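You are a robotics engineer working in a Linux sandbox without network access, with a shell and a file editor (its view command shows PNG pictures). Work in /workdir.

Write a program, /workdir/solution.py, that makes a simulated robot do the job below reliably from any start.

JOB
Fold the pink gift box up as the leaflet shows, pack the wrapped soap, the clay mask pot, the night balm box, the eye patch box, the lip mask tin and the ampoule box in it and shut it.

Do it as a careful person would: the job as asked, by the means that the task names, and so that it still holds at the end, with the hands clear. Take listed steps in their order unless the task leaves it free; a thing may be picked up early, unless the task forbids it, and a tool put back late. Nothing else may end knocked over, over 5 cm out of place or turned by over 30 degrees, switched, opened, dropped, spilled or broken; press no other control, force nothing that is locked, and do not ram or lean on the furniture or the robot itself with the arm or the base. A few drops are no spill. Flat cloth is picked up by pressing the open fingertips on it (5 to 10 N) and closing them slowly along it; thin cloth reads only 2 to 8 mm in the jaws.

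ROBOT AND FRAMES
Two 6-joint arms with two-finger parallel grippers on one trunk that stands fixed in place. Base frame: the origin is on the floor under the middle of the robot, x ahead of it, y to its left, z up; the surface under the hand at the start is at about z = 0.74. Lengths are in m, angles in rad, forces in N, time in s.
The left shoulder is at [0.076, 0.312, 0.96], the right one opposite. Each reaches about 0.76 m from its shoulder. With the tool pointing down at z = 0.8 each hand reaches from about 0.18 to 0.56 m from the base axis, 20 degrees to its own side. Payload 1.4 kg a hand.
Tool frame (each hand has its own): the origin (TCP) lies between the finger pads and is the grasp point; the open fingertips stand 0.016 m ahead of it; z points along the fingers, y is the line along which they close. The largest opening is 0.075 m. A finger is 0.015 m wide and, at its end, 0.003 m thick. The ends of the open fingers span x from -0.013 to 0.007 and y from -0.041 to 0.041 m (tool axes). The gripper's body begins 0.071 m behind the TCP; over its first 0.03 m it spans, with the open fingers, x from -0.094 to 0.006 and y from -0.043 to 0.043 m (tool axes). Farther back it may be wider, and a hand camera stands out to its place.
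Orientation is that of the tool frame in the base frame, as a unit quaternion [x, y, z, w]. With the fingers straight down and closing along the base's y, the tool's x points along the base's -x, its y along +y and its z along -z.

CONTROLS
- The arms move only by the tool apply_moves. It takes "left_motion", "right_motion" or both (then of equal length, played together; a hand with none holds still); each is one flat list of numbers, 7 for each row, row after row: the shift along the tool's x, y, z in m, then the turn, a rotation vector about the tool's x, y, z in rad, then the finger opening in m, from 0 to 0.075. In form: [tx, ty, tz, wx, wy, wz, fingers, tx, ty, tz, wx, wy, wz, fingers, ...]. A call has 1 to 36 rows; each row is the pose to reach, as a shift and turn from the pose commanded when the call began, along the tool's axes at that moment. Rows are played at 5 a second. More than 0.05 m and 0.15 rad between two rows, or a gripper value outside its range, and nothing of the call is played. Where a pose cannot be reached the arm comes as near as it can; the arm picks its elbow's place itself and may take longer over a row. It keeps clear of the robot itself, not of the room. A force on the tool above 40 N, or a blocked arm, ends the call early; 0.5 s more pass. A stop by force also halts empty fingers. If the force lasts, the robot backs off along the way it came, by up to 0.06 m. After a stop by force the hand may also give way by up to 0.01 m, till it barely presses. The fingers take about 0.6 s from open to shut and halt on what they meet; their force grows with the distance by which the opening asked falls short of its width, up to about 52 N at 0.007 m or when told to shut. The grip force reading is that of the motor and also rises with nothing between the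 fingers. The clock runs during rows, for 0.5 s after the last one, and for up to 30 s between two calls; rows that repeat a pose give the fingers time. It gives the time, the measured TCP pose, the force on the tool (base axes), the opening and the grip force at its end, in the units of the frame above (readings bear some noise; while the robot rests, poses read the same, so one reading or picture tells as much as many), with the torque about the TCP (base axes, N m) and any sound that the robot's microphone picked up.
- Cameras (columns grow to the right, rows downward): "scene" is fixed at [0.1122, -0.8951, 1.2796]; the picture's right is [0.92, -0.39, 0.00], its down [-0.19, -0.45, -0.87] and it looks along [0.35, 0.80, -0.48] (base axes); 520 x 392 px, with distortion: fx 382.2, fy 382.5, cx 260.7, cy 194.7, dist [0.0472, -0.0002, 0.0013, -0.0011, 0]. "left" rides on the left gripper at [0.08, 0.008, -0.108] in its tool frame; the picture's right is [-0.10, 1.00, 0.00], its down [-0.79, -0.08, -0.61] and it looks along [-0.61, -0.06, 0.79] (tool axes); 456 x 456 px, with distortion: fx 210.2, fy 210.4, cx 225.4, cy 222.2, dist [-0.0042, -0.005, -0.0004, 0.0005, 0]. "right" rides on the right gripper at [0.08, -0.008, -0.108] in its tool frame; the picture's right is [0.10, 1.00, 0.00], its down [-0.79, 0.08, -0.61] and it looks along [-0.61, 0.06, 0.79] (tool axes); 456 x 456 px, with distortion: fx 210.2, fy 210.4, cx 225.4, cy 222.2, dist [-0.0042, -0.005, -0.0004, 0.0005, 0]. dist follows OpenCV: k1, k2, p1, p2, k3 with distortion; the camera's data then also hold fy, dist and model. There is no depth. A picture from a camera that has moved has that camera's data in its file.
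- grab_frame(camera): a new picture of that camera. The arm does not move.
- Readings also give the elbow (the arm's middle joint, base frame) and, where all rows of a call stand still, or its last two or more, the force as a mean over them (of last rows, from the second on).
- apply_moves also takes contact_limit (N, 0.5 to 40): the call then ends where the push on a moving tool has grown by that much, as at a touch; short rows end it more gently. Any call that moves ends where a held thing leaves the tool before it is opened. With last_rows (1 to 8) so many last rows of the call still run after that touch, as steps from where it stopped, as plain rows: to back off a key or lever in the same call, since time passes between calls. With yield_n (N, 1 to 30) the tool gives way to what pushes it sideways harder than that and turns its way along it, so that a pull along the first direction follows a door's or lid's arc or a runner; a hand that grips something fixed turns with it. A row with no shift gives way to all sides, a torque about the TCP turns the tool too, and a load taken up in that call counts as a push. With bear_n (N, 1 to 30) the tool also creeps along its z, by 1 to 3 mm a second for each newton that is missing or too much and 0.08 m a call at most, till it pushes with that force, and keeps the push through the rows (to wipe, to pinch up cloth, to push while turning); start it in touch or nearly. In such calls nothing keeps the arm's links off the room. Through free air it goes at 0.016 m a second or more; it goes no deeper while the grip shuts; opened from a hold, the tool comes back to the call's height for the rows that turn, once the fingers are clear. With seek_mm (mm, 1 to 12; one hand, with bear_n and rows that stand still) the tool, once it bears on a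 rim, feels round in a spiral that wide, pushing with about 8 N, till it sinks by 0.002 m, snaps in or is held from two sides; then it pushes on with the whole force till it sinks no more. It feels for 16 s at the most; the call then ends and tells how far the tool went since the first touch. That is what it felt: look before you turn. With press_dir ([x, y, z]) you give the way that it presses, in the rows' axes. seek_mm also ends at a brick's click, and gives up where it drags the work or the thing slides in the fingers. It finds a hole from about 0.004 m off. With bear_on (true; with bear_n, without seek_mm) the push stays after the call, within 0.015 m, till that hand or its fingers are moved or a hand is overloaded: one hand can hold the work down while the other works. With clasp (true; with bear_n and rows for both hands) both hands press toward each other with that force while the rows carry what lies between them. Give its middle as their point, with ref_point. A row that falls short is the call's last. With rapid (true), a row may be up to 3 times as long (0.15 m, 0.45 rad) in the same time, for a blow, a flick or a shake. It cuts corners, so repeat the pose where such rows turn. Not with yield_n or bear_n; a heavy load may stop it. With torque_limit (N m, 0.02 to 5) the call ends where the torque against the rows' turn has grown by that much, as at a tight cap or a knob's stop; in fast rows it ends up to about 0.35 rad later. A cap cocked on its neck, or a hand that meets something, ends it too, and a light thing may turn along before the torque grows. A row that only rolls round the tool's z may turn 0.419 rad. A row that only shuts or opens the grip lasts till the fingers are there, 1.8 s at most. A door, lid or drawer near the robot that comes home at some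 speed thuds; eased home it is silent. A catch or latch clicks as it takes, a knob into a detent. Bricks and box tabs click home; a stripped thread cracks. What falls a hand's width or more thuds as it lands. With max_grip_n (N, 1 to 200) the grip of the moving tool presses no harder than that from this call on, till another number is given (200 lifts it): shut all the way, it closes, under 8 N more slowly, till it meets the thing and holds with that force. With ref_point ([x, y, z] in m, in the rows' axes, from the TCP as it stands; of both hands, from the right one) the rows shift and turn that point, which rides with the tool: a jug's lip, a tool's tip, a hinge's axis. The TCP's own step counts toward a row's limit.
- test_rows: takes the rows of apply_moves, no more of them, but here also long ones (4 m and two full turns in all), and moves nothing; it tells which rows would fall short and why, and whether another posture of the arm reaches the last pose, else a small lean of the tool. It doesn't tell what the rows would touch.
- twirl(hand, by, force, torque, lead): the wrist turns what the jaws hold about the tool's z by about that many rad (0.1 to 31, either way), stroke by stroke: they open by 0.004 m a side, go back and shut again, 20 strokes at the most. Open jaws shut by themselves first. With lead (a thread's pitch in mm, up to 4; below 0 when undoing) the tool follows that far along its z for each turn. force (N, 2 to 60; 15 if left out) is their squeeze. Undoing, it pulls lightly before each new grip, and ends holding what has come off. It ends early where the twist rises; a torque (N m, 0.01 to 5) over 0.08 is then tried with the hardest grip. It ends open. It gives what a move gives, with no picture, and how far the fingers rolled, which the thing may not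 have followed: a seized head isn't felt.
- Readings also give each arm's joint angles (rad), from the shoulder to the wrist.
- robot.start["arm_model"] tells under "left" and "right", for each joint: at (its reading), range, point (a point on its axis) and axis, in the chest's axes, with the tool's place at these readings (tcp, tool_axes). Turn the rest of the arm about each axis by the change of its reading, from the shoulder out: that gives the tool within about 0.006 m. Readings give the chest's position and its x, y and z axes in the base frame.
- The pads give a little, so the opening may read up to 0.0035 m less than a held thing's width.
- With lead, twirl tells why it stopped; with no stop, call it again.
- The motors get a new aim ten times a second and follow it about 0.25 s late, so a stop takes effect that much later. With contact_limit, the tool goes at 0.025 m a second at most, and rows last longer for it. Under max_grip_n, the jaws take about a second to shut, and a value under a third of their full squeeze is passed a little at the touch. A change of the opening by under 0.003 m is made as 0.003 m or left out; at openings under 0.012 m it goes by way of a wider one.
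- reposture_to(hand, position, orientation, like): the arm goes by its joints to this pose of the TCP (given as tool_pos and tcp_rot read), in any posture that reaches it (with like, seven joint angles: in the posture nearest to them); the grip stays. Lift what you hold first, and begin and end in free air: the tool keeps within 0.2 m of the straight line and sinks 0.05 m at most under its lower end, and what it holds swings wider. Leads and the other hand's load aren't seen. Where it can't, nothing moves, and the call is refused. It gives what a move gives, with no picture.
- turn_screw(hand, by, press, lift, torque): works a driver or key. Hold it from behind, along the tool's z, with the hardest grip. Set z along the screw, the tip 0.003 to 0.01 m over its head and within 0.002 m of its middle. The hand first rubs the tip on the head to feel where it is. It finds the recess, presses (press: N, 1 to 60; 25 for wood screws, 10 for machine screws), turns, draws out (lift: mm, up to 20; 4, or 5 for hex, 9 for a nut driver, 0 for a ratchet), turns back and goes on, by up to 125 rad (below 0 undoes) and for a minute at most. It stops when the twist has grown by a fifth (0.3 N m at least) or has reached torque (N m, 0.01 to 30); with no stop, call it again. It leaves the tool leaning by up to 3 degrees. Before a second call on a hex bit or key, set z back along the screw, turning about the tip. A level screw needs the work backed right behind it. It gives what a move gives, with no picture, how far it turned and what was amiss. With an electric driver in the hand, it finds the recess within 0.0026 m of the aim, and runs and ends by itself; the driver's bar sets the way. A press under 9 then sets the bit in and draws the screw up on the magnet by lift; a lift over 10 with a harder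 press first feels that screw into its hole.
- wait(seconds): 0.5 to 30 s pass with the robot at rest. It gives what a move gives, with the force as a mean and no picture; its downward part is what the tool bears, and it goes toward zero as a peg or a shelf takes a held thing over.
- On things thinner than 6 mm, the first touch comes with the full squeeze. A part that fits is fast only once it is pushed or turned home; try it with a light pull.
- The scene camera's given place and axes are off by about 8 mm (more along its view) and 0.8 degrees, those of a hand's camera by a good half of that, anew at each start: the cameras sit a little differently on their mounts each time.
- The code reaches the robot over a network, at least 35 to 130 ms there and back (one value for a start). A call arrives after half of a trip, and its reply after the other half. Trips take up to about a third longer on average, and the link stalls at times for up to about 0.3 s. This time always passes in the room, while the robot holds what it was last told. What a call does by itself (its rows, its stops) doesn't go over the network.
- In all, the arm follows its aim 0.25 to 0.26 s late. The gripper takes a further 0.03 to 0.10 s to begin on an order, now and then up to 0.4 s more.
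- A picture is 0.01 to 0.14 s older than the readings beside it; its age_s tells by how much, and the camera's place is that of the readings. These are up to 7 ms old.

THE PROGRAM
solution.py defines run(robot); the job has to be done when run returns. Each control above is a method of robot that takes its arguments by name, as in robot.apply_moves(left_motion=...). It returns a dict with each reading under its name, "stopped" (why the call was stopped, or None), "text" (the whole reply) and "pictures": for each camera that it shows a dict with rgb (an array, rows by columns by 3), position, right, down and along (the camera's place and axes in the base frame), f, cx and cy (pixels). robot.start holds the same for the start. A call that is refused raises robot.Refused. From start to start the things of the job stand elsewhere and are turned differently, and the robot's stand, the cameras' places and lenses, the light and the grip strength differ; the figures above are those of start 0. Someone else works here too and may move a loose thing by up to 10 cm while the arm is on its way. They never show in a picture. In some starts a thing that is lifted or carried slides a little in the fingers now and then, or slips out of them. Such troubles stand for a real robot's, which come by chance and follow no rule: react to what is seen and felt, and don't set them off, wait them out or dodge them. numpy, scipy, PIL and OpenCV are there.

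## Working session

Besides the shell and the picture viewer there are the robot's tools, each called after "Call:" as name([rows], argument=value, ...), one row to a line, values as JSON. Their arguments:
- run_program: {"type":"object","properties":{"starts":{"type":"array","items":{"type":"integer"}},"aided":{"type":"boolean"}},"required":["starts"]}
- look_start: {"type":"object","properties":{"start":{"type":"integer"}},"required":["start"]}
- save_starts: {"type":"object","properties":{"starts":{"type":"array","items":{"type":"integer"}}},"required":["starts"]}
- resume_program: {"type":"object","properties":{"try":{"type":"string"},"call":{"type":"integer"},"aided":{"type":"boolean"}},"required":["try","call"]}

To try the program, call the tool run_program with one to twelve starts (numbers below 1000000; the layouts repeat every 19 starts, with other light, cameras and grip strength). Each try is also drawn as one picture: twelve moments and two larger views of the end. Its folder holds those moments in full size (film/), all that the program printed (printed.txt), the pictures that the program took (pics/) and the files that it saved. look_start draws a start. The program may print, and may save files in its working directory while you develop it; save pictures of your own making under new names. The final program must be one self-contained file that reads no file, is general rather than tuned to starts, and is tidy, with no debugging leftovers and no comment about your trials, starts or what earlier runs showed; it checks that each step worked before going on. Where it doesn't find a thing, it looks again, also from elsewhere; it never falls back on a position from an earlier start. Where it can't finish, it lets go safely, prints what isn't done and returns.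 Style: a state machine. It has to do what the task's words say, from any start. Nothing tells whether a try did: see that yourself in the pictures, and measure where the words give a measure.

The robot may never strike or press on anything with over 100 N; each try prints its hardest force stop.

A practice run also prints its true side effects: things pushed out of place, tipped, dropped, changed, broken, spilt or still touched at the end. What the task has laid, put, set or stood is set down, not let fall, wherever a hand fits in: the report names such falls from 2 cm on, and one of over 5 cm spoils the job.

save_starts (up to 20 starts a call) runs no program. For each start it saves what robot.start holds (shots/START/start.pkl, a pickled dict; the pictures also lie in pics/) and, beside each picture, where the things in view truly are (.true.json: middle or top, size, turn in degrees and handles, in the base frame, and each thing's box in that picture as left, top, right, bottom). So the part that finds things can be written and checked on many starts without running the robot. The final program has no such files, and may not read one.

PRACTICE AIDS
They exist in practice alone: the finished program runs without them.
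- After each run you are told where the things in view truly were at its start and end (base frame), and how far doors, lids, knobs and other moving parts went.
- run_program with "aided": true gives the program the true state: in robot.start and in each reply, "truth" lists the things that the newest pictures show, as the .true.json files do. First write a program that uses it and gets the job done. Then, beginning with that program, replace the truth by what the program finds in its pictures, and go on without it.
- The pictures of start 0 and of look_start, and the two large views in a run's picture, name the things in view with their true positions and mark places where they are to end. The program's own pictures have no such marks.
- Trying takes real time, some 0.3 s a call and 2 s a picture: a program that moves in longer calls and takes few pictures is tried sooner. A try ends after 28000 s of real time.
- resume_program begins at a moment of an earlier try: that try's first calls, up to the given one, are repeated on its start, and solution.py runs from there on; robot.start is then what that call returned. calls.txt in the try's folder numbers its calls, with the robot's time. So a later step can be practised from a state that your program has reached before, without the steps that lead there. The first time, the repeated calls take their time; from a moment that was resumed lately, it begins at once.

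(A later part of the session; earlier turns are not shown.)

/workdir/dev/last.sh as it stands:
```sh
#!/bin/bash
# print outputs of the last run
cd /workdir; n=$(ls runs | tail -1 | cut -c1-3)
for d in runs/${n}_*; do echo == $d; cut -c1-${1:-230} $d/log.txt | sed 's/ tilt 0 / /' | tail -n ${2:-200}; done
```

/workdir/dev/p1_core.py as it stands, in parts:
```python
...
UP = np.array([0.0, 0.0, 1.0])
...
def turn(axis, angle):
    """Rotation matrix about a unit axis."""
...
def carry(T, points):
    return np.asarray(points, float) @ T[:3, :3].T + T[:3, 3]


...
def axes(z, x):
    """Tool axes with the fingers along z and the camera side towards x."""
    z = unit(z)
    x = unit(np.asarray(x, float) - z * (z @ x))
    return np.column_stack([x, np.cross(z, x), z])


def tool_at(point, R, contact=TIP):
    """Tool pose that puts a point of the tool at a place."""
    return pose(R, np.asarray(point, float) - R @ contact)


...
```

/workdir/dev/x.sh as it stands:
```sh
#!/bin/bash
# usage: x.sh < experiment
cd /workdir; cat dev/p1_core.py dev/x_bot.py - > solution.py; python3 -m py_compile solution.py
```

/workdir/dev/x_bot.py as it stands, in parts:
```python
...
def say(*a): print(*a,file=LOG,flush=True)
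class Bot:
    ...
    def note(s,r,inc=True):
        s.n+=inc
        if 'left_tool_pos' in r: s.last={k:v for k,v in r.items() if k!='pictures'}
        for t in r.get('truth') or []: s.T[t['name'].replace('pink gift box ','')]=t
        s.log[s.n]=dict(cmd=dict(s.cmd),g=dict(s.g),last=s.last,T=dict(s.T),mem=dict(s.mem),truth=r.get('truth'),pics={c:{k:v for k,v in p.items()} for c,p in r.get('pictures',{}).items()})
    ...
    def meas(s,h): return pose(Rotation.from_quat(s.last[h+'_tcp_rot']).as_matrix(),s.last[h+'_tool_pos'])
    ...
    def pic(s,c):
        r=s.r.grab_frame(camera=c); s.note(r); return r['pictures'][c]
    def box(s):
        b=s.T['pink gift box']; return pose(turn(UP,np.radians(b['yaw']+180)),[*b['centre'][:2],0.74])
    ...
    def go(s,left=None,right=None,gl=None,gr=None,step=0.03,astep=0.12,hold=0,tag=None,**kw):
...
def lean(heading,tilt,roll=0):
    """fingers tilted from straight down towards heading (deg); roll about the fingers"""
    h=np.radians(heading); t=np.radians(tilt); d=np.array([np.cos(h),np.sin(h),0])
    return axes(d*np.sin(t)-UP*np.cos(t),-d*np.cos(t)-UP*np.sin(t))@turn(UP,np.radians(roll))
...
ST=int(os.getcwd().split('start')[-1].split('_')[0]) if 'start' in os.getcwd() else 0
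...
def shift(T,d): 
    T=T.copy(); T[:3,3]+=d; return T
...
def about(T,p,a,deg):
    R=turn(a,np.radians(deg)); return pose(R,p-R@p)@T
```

```bash
cd /workdir && dev/last.sh 190
```

```text
== runs/012_start0
{} a0 0.0 F 21.1 16.9 tq -0.51 z 739.6 roll -1.4 w 65.8 g 5.3 | 3.7 (w 65.8 g 5.2 F 14.4) 11.5 (w 65.5 g 3.5 F 12.2)
{'d': 3} a0 0.0 F 12.8 8.6 tq -0.19 z 740.5 roll -1.4 w 65.5 g 2.9 | 1.9 (w 61.9 g 4.1 F 6.9) 1.2 (w 42.9 g 0.0 F 1.6)
{'d': 9} a0 1.2 F 28.0 28.4 tq -0.37 z 738.8 roll -1.4 w 65.5 g 5.7 | 4.6 (w 65.5 g 5.9 F 24.7) 12.3 (w 65.0 g 3.6 F 22.6)
{'f': 3} a0 0.1 F 20.7 20.6 tq -0.46 z 739.6 roll -1.1 w 60.8 g 5.9 | 3.9 (w 60.8 g 6.1 F 18.9) 11.1 (w 60.6 g 4.0 F 15.7)
{'f': 8} a0 0.0 F 21.5 17.6 tq -0.44 z 740.0 roll -1.5 w 63.2 g 10.7 | 3.4 (w 63.2 g 10.4 F 16.7) 11.2 (w 62.9 g 8.7 F 14.0)
{'f': 12} a0 0.0 F 23.1 16.5 tq -0.49 z 739.6 roll -1.6 w 65.8 g 7.6 | 3.3 (w 65.8 g 7.2 F 17.2) 11.1 (w 64.2 g 8.1 F 12.6)
{'d': 9, 'f': 12} a0 0.0 F 28.3 28.0 tq -0.6 z 738.1 roll -1.3 w 66.8 g 9.2 | 3.3 (w 66.8 g 9.0 F 25.7) 11.2 (w 66.6 g 7.4 F 21.5)
{'r0': -3} a0 0.0 F 21.9 21.3 tq 0.21 z 739.6 roll -1.8 w 64.5 g 2.6 | 3.3 (w 64.2 g 6.1 F 18.5) 10.9 (w 63.7 g 4.8 F 15.0)
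{'r0': 0} a0 0.0 F 25.9 20.9 tq -0.56 z 740.1 roll -0.4 w 66.3 g 6.2 | 0.6 (w 46.0 g 0.0 F 13.7) 0.4 (w 19.2 g 1.3 F 4.6)
{'r0': 2} a0 0.4 F 27.7 18.5 tq 0.0 z 740.0 roll 0.1 w 45.5 g 5.3 | 0.0 (w 34.3 g 0.2 F 14.6) 0.0 (w 3.4 g 0.1 F 5.1)
{'st': 3} a0 0.0 F 27.8 26.7 tq -0.71 z 739.4 roll -1.5 w 64.7 g 6.1 | 3.5 (w 64.7 g 5.6 F 22.0) 10.7 (w 64.5 g 4.6 F 16.9)
{} a0 0.0 F 25.9 25.1 tq -0.54 z 739.4 roll -1.5 w 64.2 g 6.0 | 3.6 (w 64.2 g 5.9 F 21.4) 11.6 (w 64.0 g 4.0 F 18.3)
== runs/012_start19
{} a0 0.0 F 21.6 17.7 tq -0.41 z 739.7 roll -1.6 w 66.0 g 5.7 | 3.6 (w 66.0 g 5.5 F 14.1) 11.3 (w 65.7 g 3.9 F 12.8)
{'pitch': -20} a0 0.0 F 29.6 28.8 tq -0.73 z 739.6 roll -1.0 w 64.5 g 5.6 | 3.6 (w 64.5 g 5.5 F 27.6) 11.3 (w 64.2 g 4.0 F 25.6)
#16 None r: tip [ 308.3 -210.   744.2] err [0. 0. 0.] F [-4.3, -4.8, 17.9] w 65.7  stopped in row 1 (right hand): the force on the tool passed  box [0.423, -0.201, 0.741] -176.0  right side=
{'pitch': -35} a0 0.0 F 33.1 17.9 tq -0.56 z 744.2 roll -1.5 w 65.7 g 9.4 | 4.3 (w 62.0 g 10.5 F 15.7) 0.5 (w 34.1 g 0.6 F 3.8)
{'pitch': 15} a0 0.5 F 21.0 18.7 tq 0.11 z 740.7 roll -1.1 w 68.2 g 3.7 | 1.6 (w 65.4 g 7.3 F 14.1) 0.5 (w 24.8 g 1.1 F 9.9)
#27 None r: tip [ 292.3 -215.9  743.4] err [0. 0. 0.] F [-0.3, -0.2, 7.4] w 74.1  stopped in row 5 (right hand): the force on the tool passed  box [0.413, -0.204, 0.741] -175.0  right side=0
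{'pitch': -20, 'f': 10} a0 0.5 F 7.4 -0.3 tq 0.01 z 744.3 roll 0.2 w 0.0 g 0.1 | -0.0 (w 0.0 g 0.1 F 2.1) -0.0 (w 0.0 g 0.0 F 2.7)
{'pitch': -20, 'r0': -3} a0 0.0 F 30.4 32.5 tq 0.17 z 739.6 roll -0.9 w 71.6 g 4.9 | 0.9 (w 62.0 g 5.9 F 26.4) 0.3 (w 30.7 g 0.9 F 15.4)
{'pitch': -20, 'r0': 0} a0 0.3 F 32.7 26.1 tq -0.79 z 740.8 roll 0.5 w 62.3 g 5.9 | 0.0 (w 37.5 g 0.0 F 22.4) 0.0 (w 14.3 g 0.0 F 15.6)
{'pitch': -20, 'd': 3} a0 0.0 F 22.7 18.0 tq -0.56 z 742.6 roll -1.3 w 61.7 g 6.2 | 3.2 (w 61.4 g 5.5 F 21.6) 10.5 (w 61.4 g 4.5 F 14.3)
{'pitch': -20, 'st': 3} a0 0.0 F 30.4 26.4 tq -0.8 z 740.6 roll -0.9 w 63.5 g 6.5 | 3.3 (w 63.5 g 5.9 F 26.4) 10.9 (w 63.5 g 4.5 F 26.0)
{'f': 8, 'st': 3} a0 0.0 F 21.0 17.7 tq -0.51 z 739.7 roll -1.5 w 62.3 g 10.6 | 3.2 (w 62.3 g 9.8 F 14.9) 10.7 (w 62.0 g 9.3 F 12.7)
{'hold': 3} a0 0.0 F 23.0 19.9 tq -0.45 z 739.9 roll -1.2 w 60.1 g 5.5 | 3.3 (w 60.1 g 6.0 F 15.2) 10.7 (w 59.8 g 4.8 F 13.8)
```

```bash
cd /workdir
dev/x.sh <<'EOF'
def main(b):
    B=b.box(); P=lambda u,v,z: carry(B,np.array([u,v,z])/1000)
    u,v=B[:3,0],B[:3,1]; h='right'; k=ST//19
    R0=axes(-UP,-v); a=v; ang=lambda: b.T['right side']['now']
    def s(t): say(t,'ang',ang(),'w',round(b.last['right_gripper_width']*1000,1),'g',b.last['right_grip_force'],'F',b.last['right_force'],'box',b.T['pink gift box']['centre'],b.T['pink gift box']['tilt'])
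    b.go(right=tool_at(P(-118,0,60),R0),gr=0.074)
    for rep in range(3):
        B=b.box(); R=turn(a,np.radians(-2))@R0; z=1.2
        b.go(right=tool_at(P(-116,0,z+10+30*rep),R),hold=1)
        b.go(right=tool_at(P(-116,0,z-7),R),step=0.005,hold=1)
        b.go(gr=0.0,hold=8,max_grip_n=[5,8][k]); s('sq')
        w=b.last['right_gripper_width']; T0=b.cmd[h].copy(); p=carry(b.meas(h),[0,-w/2,0.016])
        for top in (16,24,32):
            b.go(right=[about(T0,p,a,r) for r in range(top-(14 if top==16 else 6),top+1,2)]); s(top)
        b.pic('right')
        w=b.last['right_gripper_width']
        b.go(right=shift(b.cmd[h],[0,0,0.008]),gr=min(0.075,w+0.012),hold=2)
        b.go(right=tool_at(P(-117,0,70),R0),gr=0.074); s('free')
        if ang()>15: break
    RL=lean(-55,30,0); B=b.box()
    b.go(left=tool_at(P(70,130,100),RL),gl=0.0); b.go(left=tool_at(P(70,130,22),RL),hold=1); b.go(left=tool_at(P(70,130,-12),RL),step=0.005,tag='pin')
    B=b.box(); pad=np.array([0,0.037,0.016]); 
    def at(t,drop): return tool_at(P(-96-52*np.cos(np.radians(t)),-20,max(5,52*np.sin(np.radians(t))-drop)),R0,pad)
    t0=ang()
    b.go(right=shift(at(t0,20),-0.008*u+0.05*UP)); b.go(right=shift(at(t0,20),-0.008*u),hold=1)
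    b.go(right=[shift(at(t,20-(t-t0)*0.1),0.003*u) for t in np.arange(t0,75,5)]); s(75)
    def tip(t,r=40): return tool_at(P(-96-r*np.cos(np.radians(t)),-20,r*np.sin(np.radians(t))),R0,pad)
    b.go(right=shift(b.cmd[h],-0.035*u)); s('back')
    for top in (90,105,120,135):
        b.go(right=[tip(t) for t in np.arange(60,top+1,7.5)],hold=1); s(top)
        b.go(right=[tip(t,40) for t in np.arange(top,89,-7.5)]+[shift(tip(90),-0.03*u)],hold=1); s('back')
    b.note(b.r.wait(seconds=20)); s('later')
    b.go(right=shift(b.cmd[h],0.06*UP),left=shift(b.cmd['left'],0.08*UP)); b.pic('scene'); b.pic('right')
EOF
```

```text
(no output)
```

Call:
run_program(starts=[0,19], aided=true)

```text
start 0: the program ran to its end; ended at 118 s after 47 calls; force stops 0; side effects: none; picture: runs/013_start0/film.png
truly, at the start (base frame, m): pink gift box middle [0.423, -0.202, 0.741], turned -176.0 degrees; wrapped soap middle [0.517, 0.177, 0.755], turned -103.0 degrees; pink gift box inside top [0.423, -0.203, 0.742], turned -176.0 degrees; clay mask pot middle [0.505, 0.088, 0.755], turned -86.0 degrees; night balm box middle [0.585, 0.077, 0.755], turned -104.0 degrees; eye patch box middle [0.438, 0.188, 0.754], turned -94.0 degrees; lip mask tin middle [0.426, 0.099, 0.753], turned -107.0 degrees; ampoule box middle [0.597, 0.166, 0.753], turned -95.0 degrees; pink gift box right front ear middle [0.294, -0.11, 0.741], turned to -0.0 degrees (shut 90.0, open 0.0); pink gift box inner wall middle [0.411, -0.045, 0.741], turned to -0.0 degrees (shut 90.0, open 0.0); pink gift box wall top middle [0.414, -0.073, 0.741], turned to -0.0 degrees (shut 90.0, open 0.0); pink gift box front wall middle [0.416, -0.101, 0.741], turned to -0.0 degrees (shut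 90.0, open 0.0); pink gift box right side middle [0.301, -0.211, 0.741], turned to 0.0 degrees (shut 90.0, open 0.0); pink gift box right back ear middle [0.309, -0.31, 0.741], turned to 0.0 degrees (shut 90.0, open 0.0); pink gift box left front ear middle [0.537, -0.092, 0.741], turned to -0.0 degrees (shut 90.0, open 0.0); pink gift box back wall middle [0.43, -0.302, 0.741], turned to -0.0 degrees (shut 90.0, open 0.0)
truly, at the end (base frame, m): pink gift box middle [0.404, -0.205, 0.741], turned -174.0 degrees; wrapped soap middle [0.517, 0.177, 0.755], turned -103.0 degrees; pink gift box inside top [0.404, -0.206, 0.742], turned -174.0 degrees; clay mask pot middle [0.505, 0.088, 0.755], turned -86.0 degrees; night balm box middle [0.585, 0.077, 0.755], turned -104.0 degrees; eye patch box middle [0.438, 0.188, 0.754], turned -94.0 degrees; lip mask tin middle [0.426, 0.099, 0.753], turned -107.0 degrees; ampoule box middle [0.597, 0.166, 0.753], turned -95.0 degrees; pink gift box wall top middle [0.39, -0.077, 0.741], turned to -0.0 degrees (shut 90.0, open 0.0); pink gift box inner wall middle [0.387, -0.049, 0.741], turned to 0.1 degrees (shut 90.0, open 0.0); pink gift box front wall middle [0.393, -0.105, 0.741], turned to -0.0 degrees (shut 90.0, open 0.0); pink gift box left front ear middle [0.514, -0.092, 0.741], turned to 0.0 degrees (shut 90.0, open 0.0); pink gift box right side middle [0.282, -0.218, 0.741], turned to 0.0 degrees (shut 90.0, open 0.0); pink gift box right back ear middle [0.293, -0.317, 0.741], turned to 0.0 degrees (shut 90.0, open 0.0); pink gift box back wall middle [0.414, -0.305, 0.741], turned to 0.0 degrees (shut 90.0, open 0.0); pink gift box right front ear middle [0.272, -0.117, 0.741], turned to 0.0 degrees (shut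 90.0, open 0.0)
truly, parts that move: pink gift box right front ear turns from 90 (shut) to 0 (open) degrees: -0 at the start, -0 to -0 on the way, 0 at the end; pink gift box inner wall turns from 90 (shut) to 0 (open) degrees: -0 at the start, -0 to 0.1 on the way, 0.1 at the end; pink gift box wall top turns from 90 (shut) to 0 (open) degrees: -0 at the start, -0 to -0 on the way, -0 at the end; pink gift box front wall turns from 90 (shut) to 0 (open) degrees: -0 at the start, -0 to -0 on the way, -0 at the end; pink gift box right side turns from 90 (shut) to 0 (open) degrees: 0 at the start, 0 to 0 on the way, 0 at the end; pink gift box right back ear turns from 90 (shut) to 0 (open) degrees: 0 at the start, 0 to 0 on the way, 0 at the end; pink gift box left front ear turns from 90 (shut) to 0 (open) degrees: -0 at the start, -0 to -0 on the way, 0 at the end; pink gift box back wall turns from 90 (shut) to 0 (open) degrees: -0 at the start, -0 to -0 on the way, 0 at the end

start 19: the program ran to its end; ended at 113 s after 47 calls; force stops 0; side effects: none; picture: runs/013_start19/film.png
truly, at the start (base frame, m): pink gift box middle [0.423, -0.202, 0.741], turned -176.0 degrees; wrapped soap middle [0.517, 0.177, 0.755], turned -103.0 degrees; pink gift box inside top [0.423, -0.203, 0.742], turned -176.0 degrees; clay mask pot middle [0.505, 0.088, 0.755], turned -86.0 degrees; night balm box middle [0.585, 0.077, 0.755], turned -104.0 degrees; eye patch box middle [0.438, 0.188, 0.754], turned -94.0 degrees; lip mask tin middle [0.426, 0.099, 0.753], turned -107.0 degrees; ampoule box middle [0.597, 0.166, 0.753], turned -95.0 degrees; pink gift box right front ear middle [0.294, -0.11, 0.741], turned to -0.0 degrees (shut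 90.0, open 0.0); pink gift box right side middle [0.301, -0.211, 0.741], turned to 0.0 degrees (shut 90.0, open 0.0); pink gift box wall top middle [0.414, -0.073, 0.741], turned to -0.0 degrees (shut 90.0, open 0.0); pink gift box front wall middle [0.416, -0.101, 0.741], turned to -0.0 degrees (shut 90.0, open 0.0); pink gift box inner wall middle [0.411, -0.045, 0.741], turned to -0.0 degrees (shut 90.0, open 0.0); pink gift box right back ear middle [0.309, -0.31, 0.741], turned to 0.0 degrees (shut 90.0, open 0.0); pink gift box back wall middle [0.43, -0.302, 0.741], turned to -0.0 degrees (shut 90.0, open 0.0); pink gift box left front ear middle [0.537, -0.092, 0.741], turned to -0.0 degrees (shut 90.0, open 0.0)
truly, at the end (base frame, m): pink gift box middle [0.434, -0.213, 0.741], turned -174.0 degrees; wrapped soap middle [0.517, 0.177, 0.755], turned -103.0 degrees; pink gift box inside top [0.434, -0.214, 0.742], turned -174.0 degrees; clay mask pot middle [0.505, 0.088, 0.755], turned -86.0 degrees; night balm box middle [0.585, 0.077, 0.755], turned -104.0 degrees; eye patch box middle [0.438, 0.188, 0.754], turned -94.0 degrees; lip mask tin middle [0.426, 0.099, 0.753], turned -107.0 degrees; ampoule box middle [0.597, 0.166, 0.753], turned -95.0 degrees; pink gift box wall top middle [0.419, -0.085, 0.741], turned to -0.0 degrees (shut 90.0, open 0.0); pink gift box inner wall middle [0.416, -0.057, 0.741], turned to 0.3 degrees (shut 90.0, open 0.0); pink gift box front wall middle [0.422, -0.113, 0.741], turned to -0.0 degrees (shut 90.0, open 0.0); pink gift box left front ear middle [0.543, -0.098, 0.741], turned to 0.1 degrees (shut 90.0, open 0.0); pink gift box right side middle [0.313, -0.226, 0.747], turned to 13.9 degrees (shut 90.0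, open 0.0); pink gift box right back ear middle [0.325, -0.326, 0.747], turned to 0.0 degrees (shut 90.0, open 0.0); pink gift box right front ear middle [0.302, -0.126, 0.747], turned to 0.0 degrees (shut 90.0, open 0.0); pink gift box left side middle [0.555, -0.199, 0.741], turned to 0.0 degrees (shut 90.0, open 0.0)
truly, parts that move: pink gift box right front ear turns from 90 (shut) to 0 (open) degrees: -0 at the start, -0 to -0 on the way, 0 at the end; pink gift box right side turns from 90 (shut) to 0 (open) degrees: 0 at the start, 0 to 37.1 on the way, 13.9 at the end; pink gift box wall top turns from 90 (shut) to 0 (open) degrees: -0 at the start, -0 to -0 on the way, -0 at the end; pink gift box front wall turns from 90 (shut) to 0 (open) degrees: -0 at the start, -0 to -0 on the way, -0 at the end; pink gift box inner wall turns from 90 (shut) to 0 (open) degrees: -0 at the start, -0 to 0.3 on the way, 0.3 at the end; pink gift box right back ear turns from 90 (shut) to 0 (open) degrees: 0 at the start, 0 to 0 on the way, 0 at the end; pink gift box back wall turns from 90 (shut) to 0 (open) degrees: -0 at the start, -0 to -0 on the way, -0 at the end; pink gift box left front ear turns from 90 (shut) to 0 (open) degrees: -0 at the start, -0 to 0.1 on the way, 0.1 at the end
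```

```bash
cd /workdir && dev/last.sh 150
```

```text
== runs/013_start0
sq ang 0.0 w 66.3 g 3.3 F [-1.2, 5.7, 22.4] box [0.421, -0.202, 0.741] 0
16 ang 0.0 w 48.4 g 0.0 F [-1.8, 0.6, 8.3] box [0.422, -0.202, 0.741] 0
24 ang 0.0 w 23.9 g 0.0 F [-4.1, -1.3, 1.5] box [0.419, -0.202, 0.741] 0
32 ang 0.0 w 0.0 g 0.0 F [-4.8, -0.8, 1.5] box [0.419, -0.202, 0.741] 0
free ang 0.0 w 74.6 g 0.0 F [3.6, 0.8, -0.2] box [0.419, -0.202, 0.741] 0
sq ang 0.0 w 68.1 g 3.2 F [-2.9, 4.9, 24.0] box [0.417, -0.202, 0.741] 0
16 ang 0.0 w 41.1 g 0.1 F [-0.9, -0.6, 7.8] box [0.415, -0.202, 0.741] 0
24 ang 0.0 w 11.2 g 0.1 F [-3.0, -1.0, 0.8] box [0.411, -0.202, 0.741] 0
32 ang 0.0 w 0.0 g 5.9 F [-4.1, -1.3, 1.7] box [0.411, -0.202, 0.741] 0
free ang 0.0 w 74.1 g 0.0 F [2.9, -0.5, -0.3] box [0.411, -0.202, 0.741] 0
sq ang 0.0 w 68.9 g 3.7 F [-4.2, 5.8, 23.4] box [0.41, -0.202, 0.741] 0
16 ang 0.0 w 36.7 g 0.1 F [-0.3, 1.8, 7.6] box [0.406, -0.202, 0.741] 0
24 ang 0.0 w 9.6 g 0.0 F [-4.4, -0.8, 1.6] box [0.401, -0.202, 0.741] 0
32 ang 0.0 w 0.0 g 37.1 F [-3.5, -0.4, 1.5] box [0.401, -0.202, 0.741] 0
free ang 0.0 w 73.6 g 0.2 F [2.0, 1.0, -0.9] box [0.401, -0.202, 0.741] 0
#31 pin l: tip [458.3 -66.4 738.4] err [ 1.3 -1.  10.4] F [-8.2, 7.3, 17.4] w 0.0  box [0.403, -0.204, 0.741] -174.0  
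75 ang 0.0 w 73.6 g 0.1 F [-3.5, -1.3, 0.1] box [0.403, -0.205, 0.741] 0
back ang 0.0 w 73.6 g 0.0 F [3.5, 0.4, -1.1] box [0.403, -0.205, 0.741] 0
90 ang 0.0 w 73.6 g 0.2 F [-3.5, -1.6, 0.7] box [0.403, -0.205, 0.741] 0
back ang 0.0 w 73.6 g 0.0 F [3.5, 1.0, -1.6] box [0.403, -0.205, 0.741] 0
105 ang 0.0 w 73.6 g 0.0 F [-3.6, -0.2, 0.9] box [0.403, -0.205, 0.741] 0
back ang 0.0 w 73.6 g 0.1 F [3.4, 1.8, -2.2] box [0.403, -0.205, 0.741] 0
120 ang 0.0 w 73.6 g 0.0 F [-3.7, -0.2, 0.7] box [0.403, -0.205, 0.741] 0
back ang 0.0 w 73.6 g 0.1 F [3.4, 1.3, -1.2] box [0.403, -0.205, 0.741] 0
135 ang 0.0 w 73.6 g 0.0 F [-3.9, -0.2, 0.8] box [0.403, -0.205, 0.741] 0
back ang 0.0 w 73.6 g 0.1 F [3.4, 0.9, -1.6] box [0.403, -0.205, 0.741] 0
later ang 0.0 w 73.6 g 0.0 F [1.1, 0.3, -0.8] box [0.404, -0.205, 0.741] 0
== runs/013_start19
sq ang 0.0 w 64.2 g 9.8 F [-7.2, 3.3, 22.6] box [0.421, -0.202, 0.741] 0
16 ang 19.7 w 63.2 g 5.2 F [-3.6, 2.5, 13.9] box [0.421, -0.203, 0.741] 0
24 ang 4.3 w 49.0 g 0.0 F [-0.8, 0.5, 8.7] box [0.421, -0.202, 0.741] 0
32 ang 4.3 w 27.3 g 0.1 F [-3.8, -0.4, 1.6] box [0.418, -0.202, 0.741] 0
free ang 4.3 w 74.4 g 0.0 F [3.7, 1.0, -0.1] box [0.42, -0.203, 0.741] 0
sq ang 4.3 w 66.0 g 10.7 F [-5.8, 3.8, 22.3] box [0.419, -0.204, 0.741] 0
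16 ang 22.5 w 64.8 g 5.1 F [-2.1, 2.2, 14.8] box [0.419, -0.204, 0.741] 0
24 ang 8.9 w 59.8 g 0.1 F [-1.0, -0.2, 10.5] box [0.419, -0.204, 0.741] 0
32 ang 8.9 w 37.8 g 0.0 F [-4.3, -1.6, 2.2] box [0.417, -0.204, 0.741] 0
free ang 8.9 w 73.8 g 0.1 F [3.2, 0.1, -1.0] box [0.418, -0.204, 0.741] 0
sq ang 8.9 w 64.5 g 8.1 F [-2.0, 5.5, 24.5] box [0.416, -0.205, 0.741] 0
16 ang 28.9 w 62.6 g 5.0 F [-3.0, 2.5, 14.1] box [0.416, -0.205, 0.741] 0
24 ang 37.1 w 58.0 g 3.1 F [-1.2, 2.5, 10.6] box [0.417, -0.205, 0.741] 0
32 ang 14.1 w 39.4 g 0.0 F [-3.3, -1.2, 1.4] box [0.42, -0.205, 0.741] 0
free ang 14.1 w 73.8 g 0.1 F [2.3, 1.9, -0.4] box [0.422, -0.206, 0.741] 0
#31 pin l: tip [483.3 -70.9 739.2] err [ 0.5  0.5 11.2] F [-4.2, 3.3, 12.8] w 0.0  box [0.423, -0.207, 0.741] -176.0  right side=14.1;
75 ang 13.9 w 73.8 g 0.0 F [-4.4, -1.1, 0.8] box [0.434, -0.213, 0.741] 0
back ang 13.9 w 73.8 g 0.0 F [3.4, -0.2, -2.6] box [0.434, -0.213, 0.741] 0
90 ang 13.9 w 73.8 g 0.0 F [-3.8, -1.4, 0.0] box [0.434, -0.213, 0.741] 0
back ang 13.9 w 73.8 g 0.0 F [4.5, 0.5, -2.7] box [0.434, -0.213, 0.741] 0
105 ang 13.9 w 73.8 g 0.0 F [-4.9, -0.8, 0.3] box [0.434, -0.213, 0.741] 0
back ang 13.9 w 73.8 g 0.1 F [3.7, 0.8, -2.8] box [0.434, -0.213, 0.741] 0
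120 ang 13.9 w 73.8 g 0.1 F [-4.1, -0.7, 1.0] box [0.434, -0.213, 0.741] 0
back ang 13.9 w 73.8 g 0.1 F [4.8, 0.9, -1.7] box [0.434, -0.213, 0.741] 0
135 ang 13.9 w 73.8 g 0.0 F [-3.5, -0.3, 1.0] box [0.434, -0.213, 0.741] 0
back ang 13.9 w 73.8 g 0.0 F [3.5, 0.7, -0.9] box [0.434, -0.213, 0.741] 0
later ang 13.9 w 73.8 g 0.0 F [2.2, 0.3, -0.1] box [0.434, -0.213, 0.741] 0
```

```bash
cd /workdir && dev/x.sh <<'EOF'
def main(b):
    B=b.box(); P=lambda u,v,z: carry(B,np.array([u,v,z])/1000)
    u,v=B[:3,0],B[:3,1]; h='right'; k=ST//19
    R0=axes(-UP,-v); a=v; ang=lambda: b.T['right side']['now']
    def s(t): say(t,'ang',ang(),'w',round(b.last['right_gripper_width']*1000,1),'g',b.last['right_grip_force'],'F',b.last['right_force'],'box',b.T['pink gift box']['centre'],b.T['pink gift box']['tilt'])
    b.go(right=tool_at(P(-118,0,60),R0),gr=0.074)
    for rep in range(3):
        B=b.box(); R=turn(a,np.radians(-2))@R0; z=1.2
        b.go(right=tool_at(P(-115,0,z+10+30*rep),R),hold=1)
        b.go(right=tool_at(P(-115,0,z-8),R),step=0.005,hold=1)
        b.go(gr=0.0,hold=6,max_grip_n=[13,18][k]); s('sq')
        w=b.last['right_gripper_width']; T0=b.cmd[h].copy(); p=carry(b.meas(h),[0,-w/2,0.016])
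        for top in (16,24,32):
            b.go(right=[shift(about(T0,p,a,r),-UP*r*0.00012) for r in range(top-(14 if top==16 else 6),top+1,2)]); s(top)
        w=b.last['right_gripper_width']
        b.go(right=shift(b.cmd[h],[0,0,0.014]),gr=min(0.075,w+0.012),hold=2)
        b.go(right=tool_at(P(-117,0,70),R0),gr=0.074); s('free')
        if ang()>12: break
    else: return
    RL=lean(-55,30,0); B=b.box()
    b.go(left=tool_at(P(50,60,100),RL),gl=0.0); b.go(left=tool_at(P(50,60,22),RL),hold=1); b.go(left=tool_at(P(50,60,-18),RL),step=0.005,tag='pin')
    B=b.box(); pad=np.array([0,0.037,0.016]); u,v=B[:3,0],B[:3,1]; R0=axes(-UP,-v); a=v
    def at(t,deep):
        R=turn(a,np.radians(min(-25+max(0,t-50)*0.6,15)))@R0
        return tool_at(P(-96-52*np.cos(np.radians(t)),-30,52*np.sin(np.radians(t))),R,pad-[0,0,deep])
    t0=ang(); deep=(52*np.sin(np.radians(t0))-2)/1000
    b.go(right=shift(at(t0,deep),-0.008*u+0.05*UP)); b.go(right=shift(at(t0,deep),-0.008*u),hold=1)
    b.go(right=shift(at(t0,deep),0.004*u),step=0.004); s('touch')
    t=t0
    for top in (30,45,60):
        b.go(right=[shift(at(t,deep),0.006*u) for t in np.arange(t+3,top+1,3)]); s(top); t=top
    def tip(t,r=40): return tool_at(P(-96-r*np.cos(np.radians(t)),-30,r*np.sin(np.radians(t))),R0,pad)
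    b.go(right=shift(b.cmd[h],-0.035*u)); s('back'); b.go(right=shift(b.cmd[h],-0.015*UP))
    b.go(right=tool_at(P(-150,-30,8),R0,pad))
    t0=ang(); b.go(right=[shift(tool_at(P(-96-52*np.cos(np.radians(t)),-30,max(8,52*np.sin(np.radians(t))-15)),R0,pad),0.005*u) for t in np.arange(t0,76,4)]); s(75)
    for top in (75,90,105,120,135,150):
        b.go(right=[tip(t) for t in np.arange(75,top+1,7.5)],hold=1); s(top)
        b.go(right=[tip(t,40) for t in np.arange(top,74,-7.5)]+[shift(tip(75),-0.03*u)],hold=1); s('back')
    b.note(b.r.wait(seconds=20)); s('later')
    b.go(right=shift(b.cmd[h],0.06*UP),left=shift(b.cmd['left'],0.08*UP)); b.pic('scene'); b.pic('right')
EOF
```

```text
(no output)
```

Call:
run_program(starts=[0,19], aided=true)

```text
start 0: the program ran to its end; ended at 61 s after 25 calls; force stops 0; side effects: none; picture: runs/014_start0/film.png
truly, at the start (base frame, m): pink gift box middle [0.423, -0.202, 0.741], turned -176.0 degrees; wrapped soap middle [0.517, 0.177, 0.755], turned -103.0 degrees; pink gift box inside top [0.423, -0.203, 0.742], turned -176.0 degrees; clay mask pot middle [0.505, 0.088, 0.755], turned -86.0 degrees; night balm box middle [0.585, 0.077, 0.755], turned -104.0 degrees; eye patch box middle [0.438, 0.188, 0.754], turned -94.0 degrees; lip mask tin middle [0.426, 0.099, 0.753], turned -107.0 degrees; ampoule box middle [0.597, 0.166, 0.753], turned -95.0 degrees; pink gift box right front ear middle [0.294, -0.11, 0.741], turned to -0.0 degrees (shut 90.0, open 0.0); pink gift box inner wall middle [0.411, -0.045, 0.741], turned to -0.0 degrees (shut 90.0, open 0.0); pink gift box wall top middle [0.414, -0.073, 0.741], turned to -0.0 degrees (shut 90.0, open 0.0); pink gift box front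 wall middle [0.416, -0.101, 0.741], turned to -0.0 degrees (shut 90.0, open 0.0); pink gift box right side middle [0.301, -0.211, 0.741], turned to 0.0 degrees (shut 90.0, open 0.0); pink gift box right back ear middle [0.309, -0.31, 0.741], turned to 0.0 degrees (shut 90.0, open 0.0); pink gift box left front ear middle [0.537, -0.092, 0.741], turned to -0.0 degrees (shut 90.0, open 0.0); pink gift box back wall middle [0.43, -0.302, 0.741], turned to -0.0 degrees (shut 90.0, open 0.0)
truly, at the end (base frame, m): pink gift box middle [0.414, -0.203, 0.741], turned -175.0 degrees; wrapped soap middle [0.517, 0.177, 0.755], turned -103.0 degrees; pink gift box inside top [0.414, -0.204, 0.742], turned -175.0 degrees; clay mask pot middle [0.505, 0.088, 0.755], turned -86.0 degrees; night balm box middle [0.585, 0.077, 0.755], turned -104.0 degrees; eye patch box middle [0.438, 0.188, 0.754], turned -94.0 degrees; lip mask tin middle [0.426, 0.099, 0.753], turned -107.0 degrees; ampoule box middle [0.597, 0.166, 0.753], turned -95.0 degrees; pink gift box right side middle [0.293, -0.214, 0.746], turned to 10.8 degrees (shut 90.0, open 0.0); pink gift box right back ear middle [0.302, -0.313, 0.746], turned to 0.0 degrees (shut 90.0, open 0.0); pink gift box right front ear middle [0.284, -0.113, 0.746], turned to 0.0 degrees (shut 90.0, open 0.0); pink gift box back wall middle [0.423, -0.303, 0.741], turned to 0.0 degrees (shut 90.0, open 0.0); pink gift box front wall middle [0.405, -0.103, 0.741], turned to 0.0 degrees (shut 90.0, open 0.0); pink gift box wall top middle [0.403, -0.074, 0.741], turned to -0.0 degrees (shut 90.0, open 0.0); pink gift box inner wall middle [0.4, -0.047, 0.741], turned to -0.0 degrees (shut 90.0, open 0.0); pink gift box right lid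 wing middle [0.32, -0.414, 0.741], turned to 0.0 degrees (shut 90.0, open 0.0)
truly, parts that move: pink gift box right front ear turns from 90 (shut) to 0 (open) degrees: -0 at the start, -0 to -0 on the way, 0 at the end; pink gift box inner wall turns from 90 (shut) to 0 (open) degrees: -0 at the start, -0 to -0 on the way, -0 at the end; pink gift box wall top turns from 90 (shut) to 0 (open) degrees: -0 at the start, -0 to -0 on the way, -0 at the end; pink gift box front wall turns from 90 (shut) to 0 (open) degrees: -0 at the start, -0 to -0 on the way, 0 at the end; pink gift box right side turns from 90 (shut) to 0 (open) degrees: 0 at the start, 0 to 39.2 on the way, 10.8 at the end; pink gift box right back ear turns from 90 (shut) to 0 (open) degrees: 0 at the start, 0 to 0 on the way, 0 at the end; pink gift box left front ear turns from 90 (shut) to 0 (open) degrees: -0 at the start, -0 to -0 on the way, -0 at the end; pink gift box back wall turns from 90 (shut) to 0 (open) degrees: -0 at the start, -0 to -0 on the way, 0 at the end

start 19: the program ran to its end; ended at 59 s after 25 calls; force stops 0; side effects: none; picture: runs/014_start19/film.png
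truly, at the start (base frame, m): pink gift box middle [0.423, -0.202, 0.741], turned -176.0 degrees; wrapped soap middle [0.517, 0.177, 0.755], turned -103.0 degrees; pink gift box inside top [0.423, -0.203, 0.742], turned -176.0 degrees; clay mask pot middle [0.505, 0.088, 0.755], turned -86.0 degrees; night balm box middle [0.585, 0.077, 0.755], turned -104.0 degrees; eye patch box middle [0.438, 0.188, 0.754], turned -94.0 degrees; lip mask tin middle [0.426, 0.099, 0.753], turned -107.0 degrees; ampoule box middle [0.597, 0.166, 0.753], turned -95.0 degrees; pink gift box right front ear middle [0.294, -0.11, 0.741], turned to -0.0 degrees (shut 90.0, open 0.0); pink gift box right side middle [0.301, -0.211, 0.741], turned to 0.0 degrees (shut 90.0, open 0.0); pink gift box wall top middle [0.414, -0.073, 0.741], turned to -0.0 degrees (shut 90.0, open 0.0); pink gift box front wall middle [0.416, -0.101, 0.741], turned to -0.0 degrees (shut 90.0, open 0.0); pink gift box inner wall middle [0.411, -0.045, 0.741], turned to -0.0 degrees (shut 90.0, open 0.0); pink gift box right back ear middle [0.309, -0.31, 0.741], turned to 0.0 degrees (shut 90.0, open 0.0); pink gift box back wall middle [0.43, -0.302, 0.741], turned to -0.0 degrees (shut 90.0, open 0.0); pink gift box left front ear middle [0.537, -0.092, 0.741], turned to -0.0 degrees (shut 90.0, open 0.0)
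truly, at the end (base frame, m): pink gift box middle [0.42, -0.203, 0.741], turned -176.0 degrees; wrapped soap middle [0.517, 0.177, 0.755], turned -103.0 degrees; pink gift box inside top [0.42, -0.204, 0.742], turned -176.0 degrees; clay mask pot middle [0.505, 0.088, 0.755], turned -86.0 degrees; night balm box middle [0.585, 0.077, 0.755], turned -104.0 degrees; eye patch box middle [0.438, 0.188, 0.754], turned -94.0 degrees; lip mask tin middle [0.426, 0.099, 0.753], turned -107.0 degrees; ampoule box middle [0.597, 0.166, 0.753], turned -95.0 degrees; pink gift box right side middle [0.299, -0.212, 0.746], turned to 10.0 degrees (shut 90.0, open 0.0); pink gift box right back ear middle [0.307, -0.312, 0.745], turned to 0.0 degrees (shut 90.0, open 0.0); pink gift box right front ear middle [0.292, -0.111, 0.745], turned to 0.0 degrees (shut 90.0, open 0.0); pink gift box back wall middle [0.428, -0.303, 0.741], turned to 0.0 degrees (shut 90.0, open 0.0); pink gift box front wall middle [0.413, -0.102, 0.741], turned to -0.0 degrees (shut 90.0, open 0.0); pink gift box wall top middle [0.41, -0.074, 0.741], turned to 0.0 degrees (shut 90.0, open 0.0); pink gift box right lid wing middle [0.323, -0.412, 0.741], turned to 0.0 degrees (shut 90.0, open 0.0); pink gift box inner wall middle [0.408, -0.046, 0.741], turned to 0.0 degrees (shut 90.0, open 0.0)
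truly, parts that move: pink gift box right front ear turns from 90 (shut) to 0 (open) degrees: -0 at the start, -0 to -0 on the way, 0 at the end; pink gift box right side turns from 90 (shut) to 0 (open) degrees: 0 at the start, 0 to 34.6 on the way, 10 at the end; pink gift box wall top turns from 90 (shut) to 0 (open) degrees: -0 at the start, -0 to -0 on the way, 0 at the end; pink gift box front wall turns from 90 (shut) to 0 (open) degrees: -0 at the start, -0 to -0 on the way, -0 at the end; pink gift box inner wall turns from 90 (shut) to 0 (open) degrees: -0 at the start, -0 to -0 on the way, 0 at the end; pink gift box right back ear turns from 90 (shut) to 0 (open) degrees: 0 at the start, 0 to 0 on the way, 0 at the end; pink gift box back wall turns from 90 (shut) to 0 (open) degrees: -0 at the start, -0 to -0 on the way, 0 at the end; pink gift box left front ear turns from 90 (shut) to 0 (open) degrees: -0 at the start, -0 to -0 on the way, -0 at the end
```

```bash
cd /workdir && dev/last.sh 150
```

```text
== runs/014_start0
sq ang -0.0 w 66.8 g 12.8 F [-2.3, 6.0, 25.8] box [0.421, -0.202, 0.741] 0
16 ang 20.0 w 64.5 g 8.4 F [0.0, 5.3, 21.5] box [0.421, -0.202, 0.741] 0
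24 ang 6.4 w 52.5 g 0.0 F [0.8, 2.2, 14.2] box [0.421, -0.202, 0.741] 0
32 ang 6.4 w 29.9 g 0.0 F [-1.7, 0.3, 6.4] box [0.416, -0.202, 0.741] 0
free ang 6.4 w 73.8 g 0.1 F [2.5, 0.1, -0.6] box [0.416, -0.202, 0.741] 0
sq ang 6.4 w 66.3 g 12.9 F [-3.3, 6.3, 27.1] box [0.414, -0.203, 0.741] 0
16 ang 26.7 w 64.0 g 8.7 F [-1.3, 3.8, 21.0] box [0.414, -0.203, 0.741] 0
24 ang 29.4 w 55.6 g 1.4 F [-1.0, 2.6, 15.1] box [0.417, -0.203, 0.741] 0
32 ang 11.5 w 26.8 g 0.0 F [-2.2, -1.4, 3.6] box [0.415, -0.203, 0.741] 0
free ang 11.4 w 73.8 g 0.0 F [3.3, 0.0, 0.6] box [0.415, -0.203, 0.741] 0
sq ang 11.4 w 64.7 g 11.5 F [-4.4, 6.5, 27.7] box [0.413, -0.203, 0.741] 0
16 ang 31.8 w 62.9 g 9.2 F [-0.3, 4.7, 22.6] box [0.413, -0.203, 0.741] 0
24 ang 39.2 w 55.9 g 6.6 F [0.3, 3.6, 21.4] box [0.415, -0.203, 0.741] 0
32 ang 11.0 w 31.7 g 0.2 F [-1.7, -0.6, 6.2] box [0.414, -0.203, 0.741] 0
free ang 10.8 w 73.6 g 0.1 F [2.4, 0.8, -0.4] box [0.414, -0.203, 0.741] 0
== runs/014_start19
sq ang 0.0 w 66.3 g 14.8 F [-6.2, 5.8, 26.9] box [0.421, -0.202, 0.741] 0
16 ang 20.1 w 62.9 g 7.7 F [-1.7, 3.7, 18.2] box [0.421, -0.203, 0.741] 0
24 ang 4.4 w 47.1 g 0.0 F [-0.2, 0.9, 9.5] box [0.421, -0.203, 0.741] 0
32 ang 4.4 w 25.7 g 0.1 F [-2.8, -0.6, 3.1] box [0.417, -0.202, 0.741] 0
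free ang 4.4 w 73.8 g 0.1 F [2.3, 0.6, -1.5] box [0.418, -0.203, 0.741] 0
sq ang 4.5 w 66.7 g 14.0 F [-7.1, 4.6, 27.2] box [0.417, -0.203, 0.741] 0
16 ang 27.0 w 57.3 g 6.7 F [-2.7, 2.9, 18.7] box [0.417, -0.203, 0.741] 0
24 ang 6.7 w 38.4 g 0.0 F [-2.5, -1.2, 6.8] box [0.419, -0.203, 0.741] 0
32 ang 6.7 w 13.6 g 0.0 F [1.1, 1.5, -0.5] box [0.417, -0.202, 0.741] 0
free ang 6.7 w 73.5 g 0.0 F [2.5, 0.6, -0.1] box [0.417, -0.202, 0.741] 0
sq ang 6.7 w 65.1 g 15.6 F [-6.4, 6.2, 27.9] box [0.416, -0.203, 0.741] 0
16 ang 26.3 w 58.6 g 7.0 F [-0.7, 2.8, 17.6] box [0.416, -0.203, 0.741] 0
24 ang 25.7 w 48.0 g 15.3 F [-2.1, 3.3, 15.2] box [0.419, -0.203, 0.741] 0
32 ang 34.6 w 43.1 g 10.1 F [-1.8, 2.2, 9.4] box [0.419, -0.203, 0.741] 0
free ang 10.0 w 74.1 g 0.0 F [2.5, 0.7, -0.8] box [0.42, -0.203, 0.741] 0
```

```bash
cd /workdir && dev/x.sh <<'EOF'
RESUME=('014_start0',25)
def main(b):
    B=b.box(); P=lambda u,v,z: carry(B,np.array([u,v,z])/1000)
    u,v=B[:3,0],B[:3,1]; h='right'; k=ST//19
    R0=axes(-UP,-v); a=v; ang=lambda: b.T['right side']['now']
    def s(t): say(t,'ang',ang(),'F',b.last['right_force'],'tq',b.last['right_ft_torque'][1],'box',b.T['pink gift box']['centre'],b.T['pink gift box']['tilt'])
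    RL=lean(-55,30,0); B=b.box()
    b.go(left=tool_at(P(50,60,100),RL),gl=0.0); b.go(left=tool_at(P(50,60,22),RL),hold=1); b.go(left=tool_at(P(50,60,-22),RL),step=0.005,tag='pin')
    B=b.box(); pad=np.array([0,0.037,0.016]); u,v=B[:3,0],B[:3,1]; R0=axes(-UP,-v); a=v
    def at(t,deep):
        R=turn(a,np.radians(min(-25+max(0,t-50)*0.6,15)))@R0
        return tool_at(P(-96-52*np.cos(np.radians(t)),-30,52*np.sin(np.radians(t))),R,pad-[0,0,deep])
    t0=ang(); deep=(52*np.sin(np.radians(t0))-2)/1000
    b.go(right=shift(at(t0,deep),-0.008*u+0.05*UP)); b.go(right=shift(at(t0,deep),-0.008*u),hold=1)
    b.go(right=shift(at(t0,deep),0.006*u),step=0.004); s('touch')
    t=t0
    for top in (20,30,45,60):
        b.go(right=[shift(at(t,deep+0.003),0.008*u) for t in np.arange(t+3,top+1,3)]); s(top); t=top
    def tip(t,r=40): return tool_at(P(-96-r*np.cos(np.radians(t)),-30,r*np.sin(np.radians(t))),R0,pad)
    b.go(right=tip(70,36)); s(70)
    for top in (75,90,105,120,135,150):
        b.go(right=[tip(t) for t in np.arange(75,top+1,7.5)],hold=1); s(top)
        b.go(right=[tip(t,40) for t in np.arange(top,59,-7.5)],hold=1); s('at 60')
        b.go(right=[tip(t,40) for t in np.arange(60,29,-7.5)],hold=1); s('at 30')
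        b.go(right=[tip(t,40) for t in np.arange(30,76,7.5)]);
    b.go(right=shift(b.cmd[h],-0.06*u)); s('free')
    b.note(b.r.wait(seconds=20)); s('later')
    b.go(right=shift(b.cmd[h],0.06*UP),left=shift(b.cmd['left'],0.08*UP)); b.pic('scene'); b.pic('right')
EOF
```

```text
(no output)
```

Call:
resume_program(try="014_start0", call=25, aided=true)

```text
start 0: the program ran to its end; ended at 153 s after 40 calls; force stops 2, the hardest at 58 N; side effects: none; picture: runs/015_start0/film.png
truly, at the start (base frame, m): pink gift box middle [0.423, -0.202, 0.741], turned -176.0 degrees; wrapped soap middle [0.517, 0.177, 0.755], turned -103.0 degrees; pink gift box inside top [0.423, -0.203, 0.742], turned -176.0 degrees; clay mask pot middle [0.505, 0.088, 0.755], turned -86.0 degrees; night balm box middle [0.585, 0.077, 0.755], turned -104.0 degrees; eye patch box middle [0.438, 0.188, 0.754], turned -94.0 degrees; lip mask tin middle [0.426, 0.099, 0.753], turned -107.0 degrees; ampoule box middle [0.597, 0.166, 0.753], turned -95.0 degrees; pink gift box right front ear middle [0.294, -0.11, 0.741], turned to -0.0 degrees (shut 90.0, open 0.0); pink gift box inner wall middle [0.411, -0.045, 0.741], turned to -0.0 degrees (shut 90.0, open 0.0); pink gift box wall top middle [0.414, -0.073, 0.741], turned to -0.0 degrees (shut 90.0, open 0.0); pink gift box front wall middle [0.416, -0.101, 0.741], turned to -0.0 degrees (shut 90.0, open 0.0); pink gift box right side middle [0.301, -0.211, 0.741], turned to 0.0 degrees (shut 90.0, open 0.0); pink gift box right back ear middle [0.309, -0.31, 0.741], turned to 0.0 degrees (shut 90.0, open 0.0); pink gift box left front ear middle [0.537, -0.092, 0.741], turned to -0.0 degrees (shut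 90.0, open 0.0); pink gift box back wall middle [0.43, -0.302, 0.741], turned to -0.0 degrees (shut 90.0, open 0.0)
truly, at the end (base frame, m): pink gift box middle [0.455, -0.208, 0.741], turned -175.0 degrees; wrapped soap middle [0.517, 0.177, 0.755], turned -103.0 degrees; pink gift box inside top [0.455, -0.21, 0.742], turned -175.0 degrees; clay mask pot middle [0.505, 0.088, 0.755], turned -86.0 degrees; night balm box middle [0.585, 0.077, 0.755], turned -104.0 degrees; eye patch box middle [0.438, 0.188, 0.754], turned -94.0 degrees; lip mask tin middle [0.426, 0.099, 0.753], turned -107.0 degrees; ampoule box middle [0.597, 0.166, 0.753], turned -95.0 degrees; pink gift box front wall middle [0.445, -0.108, 0.741], turned to 0.6 degrees (shut 90.0, open 0.0); pink gift box wall top middle [0.442, -0.08, 0.742], turned to -0.0 degrees (shut 90.0, open 0.0); pink gift box inner wall middle [0.44, -0.052, 0.742], turned to -0.0 degrees (shut 90.0, open 0.0); pink gift box left front ear middle [0.566, -0.096, 0.742], turned to 1.0 degrees (shut 90.0, open 0.0); pink gift box right side middle [0.334, -0.22, 0.748], turned to 14.7 degrees (shut 90.0, open 0.0); pink gift box right front ear middle [0.325, -0.119, 0.747], turned to -0.0 degrees (shut 90.0, open 0.0); pink gift box left side middle [0.576, -0.197, 0.741], turned to 1.0 degrees (shut 90.0, open 0.0); pink gift box right back ear middle [0.344, -0.319, 0.748], turned to 0.0 degrees (shut 90.0, open 0.0)
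truly, parts that move: pink gift box right front ear turns from 90 (shut) to 0 (open) degrees: -0 at the start, -0 to -0 on the way, -0 at the end; pink gift box inner wall turns from 90 (shut) to 0 (open) degrees: -0 at the start, -0 to -0 on the way, -0 at the end; pink gift box wall top turns from 90 (shut) to 0 (open) degrees: -0 at the start, -0 to -0 on the way, -0 at the end; pink gift box front wall turns from 90 (shut) to 0 (open) degrees: -0 at the start, -0 to 0.9 on the way, 0.6 at the end; pink gift box right side turns from 90 (shut) to 0 (open) degrees: 0 at the start, 0 to 39.2 on the way, 14.7 at the end; pink gift box right back ear turns from 90 (shut) to 0 (open) degrees: 0 at the start, 0 to 0 on the way, 0 at the end; pink gift box left front ear turns from 90 (shut) to 0 (open) degrees: -0 at the start, -0 to 1 on the way, 1 at the end; pink gift box back wall turns from 90 (shut) to 0 (open) degrees: -0 at the start, -0.1 to -0 on the way, -0 at the end
```

```bash
cd /workdir && dev/last.sh 150
```

```text
== runs/015_start0
#28 pin l: tip [ 462.9 -144.1  737.6] err [ 4.3 -5.3 19.6] F [-7.0, 9.5, 23.6] w 0.0  box [0.42, -0.21, 0.741] -175.0  right side=11.0;
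#31 None r: tip [ 292.1 -255.   753. ] err [0. 0. 0.] F [-3.9, 2.8, 20.8] w 73.3  stopped in row 4 (right hand): the force on the tool passed  box [0.
touch ang 11.0 F [-3.9, 2.8, 20.8] tq 1.02 box [0.421, -0.212, 0.741] 0
#32 None r: tip [ 292.  -255.3  752.2] err [0. 0. 0.] F [-4.3, 1.7, 25.0] w 73.3  stopped in row 3 (right hand): the force on the tool passed  box [0.
20 ang 11.0 F [-4.3, 1.7, 25.0] tq 1.07 box [0.421, -0.212, 0.741] 0
30 ang 15.1 F [-0.3, 1.6, -3.8] tq 0.01 box [0.433, -0.211, 0.741] 0
45 ang 25.4 F [-1.1, 0.2, -4.3] tq -0.04 box [0.435, -0.212, 0.742] 0
60 ang 33.8 F [-4.9, -0.2, 0.3] tq -0.05 box [0.442, -0.211, 0.744] 1
70 ang 17.2 F [-2.7, -0.1, 1.1] tq -0.02 box [0.455, -0.208, 0.741] 0
75 ang 14.7 F [-0.5, 0.7, -2.0] tq -0.07 box [0.455, -0.208, 0.741] 0
at 60 ang 14.7 F [4.3, -0.3, -1.8] tq 0.02 box [0.455, -0.208, 0.741] 0
at 30 ang 14.7 F [0.0, -0.8, 1.2] tq 0.02 box [0.455, -0.208, 0.741] 0
90 ang 14.7 F [-4.6, -0.6, 1.1] tq -0.05 box [0.455, -0.208, 0.741] 0
at 60 ang 14.7 F [3.9, 1.2, -1.3] tq 0.06 box [0.455, -0.208, 0.741] 0
at 30 ang 14.7 F [0.5, -1.5, 2.3] tq 0.04 box [0.455, -0.208, 0.741] 0
105 ang 14.7 F [-4.3, -0.6, 1.2] tq -0.05 box [0.455, -0.208, 0.741] 0
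at 60 ang 14.7 F [3.3, 1.1, -1.2] tq 0.05 box [0.455, -0.208, 0.741] 0
at 30 ang 14.7 F [0.0, -1.3, 2.0] tq 0.08 box [0.455, -0.208, 0.741] 0
120 ang 14.7 F [-4.3, 0.0, 1.7] tq -0.02 box [0.455, -0.208, 0.741] 0
at 60 ang 14.7 F [3.1, 0.8, -2.0] tq 0.01 box [0.455, -0.208, 0.741] 0
at 30 ang 14.7 F [0.5, 0.1, 1.5] tq 0.03 box [0.455, -0.208, 0.741] 0
135 ang 14.7 F [-5.0, -0.3, 1.5] tq 0.01 box [0.455, -0.208, 0.741] 0
at 60 ang 14.7 F [3.1, 0.8, -1.4] tq -0.01 box [0.455, -0.208, 0.741] 0
at 30 ang 14.7 F [-0.6, -1.1, 2.2] tq 0.03 box [0.455, -0.208, 0.741] 0
150 ang 14.7 F [-4.0, -0.3, 1.7] tq 0.03 box [0.455, -0.208, 0.741] 0
at 60 ang 14.7 F [3.2, 1.0, -0.9] tq 0.05 box [0.455, -0.208, 0.741] 0
at 30 ang 14.7 F [0.5, -1.2, 2.3] tq 0.04 box [0.455, -0.208, 0.741] 0
free ang 14.7 F [1.3, 0.1, -1.5] tq 0.04 box [0.455, -0.208, 0.741] 0
later ang 14.7 F [1.2, 0.4, -1.0] tq -0.01 box [0.455, -0.208, 0.741] 0
```

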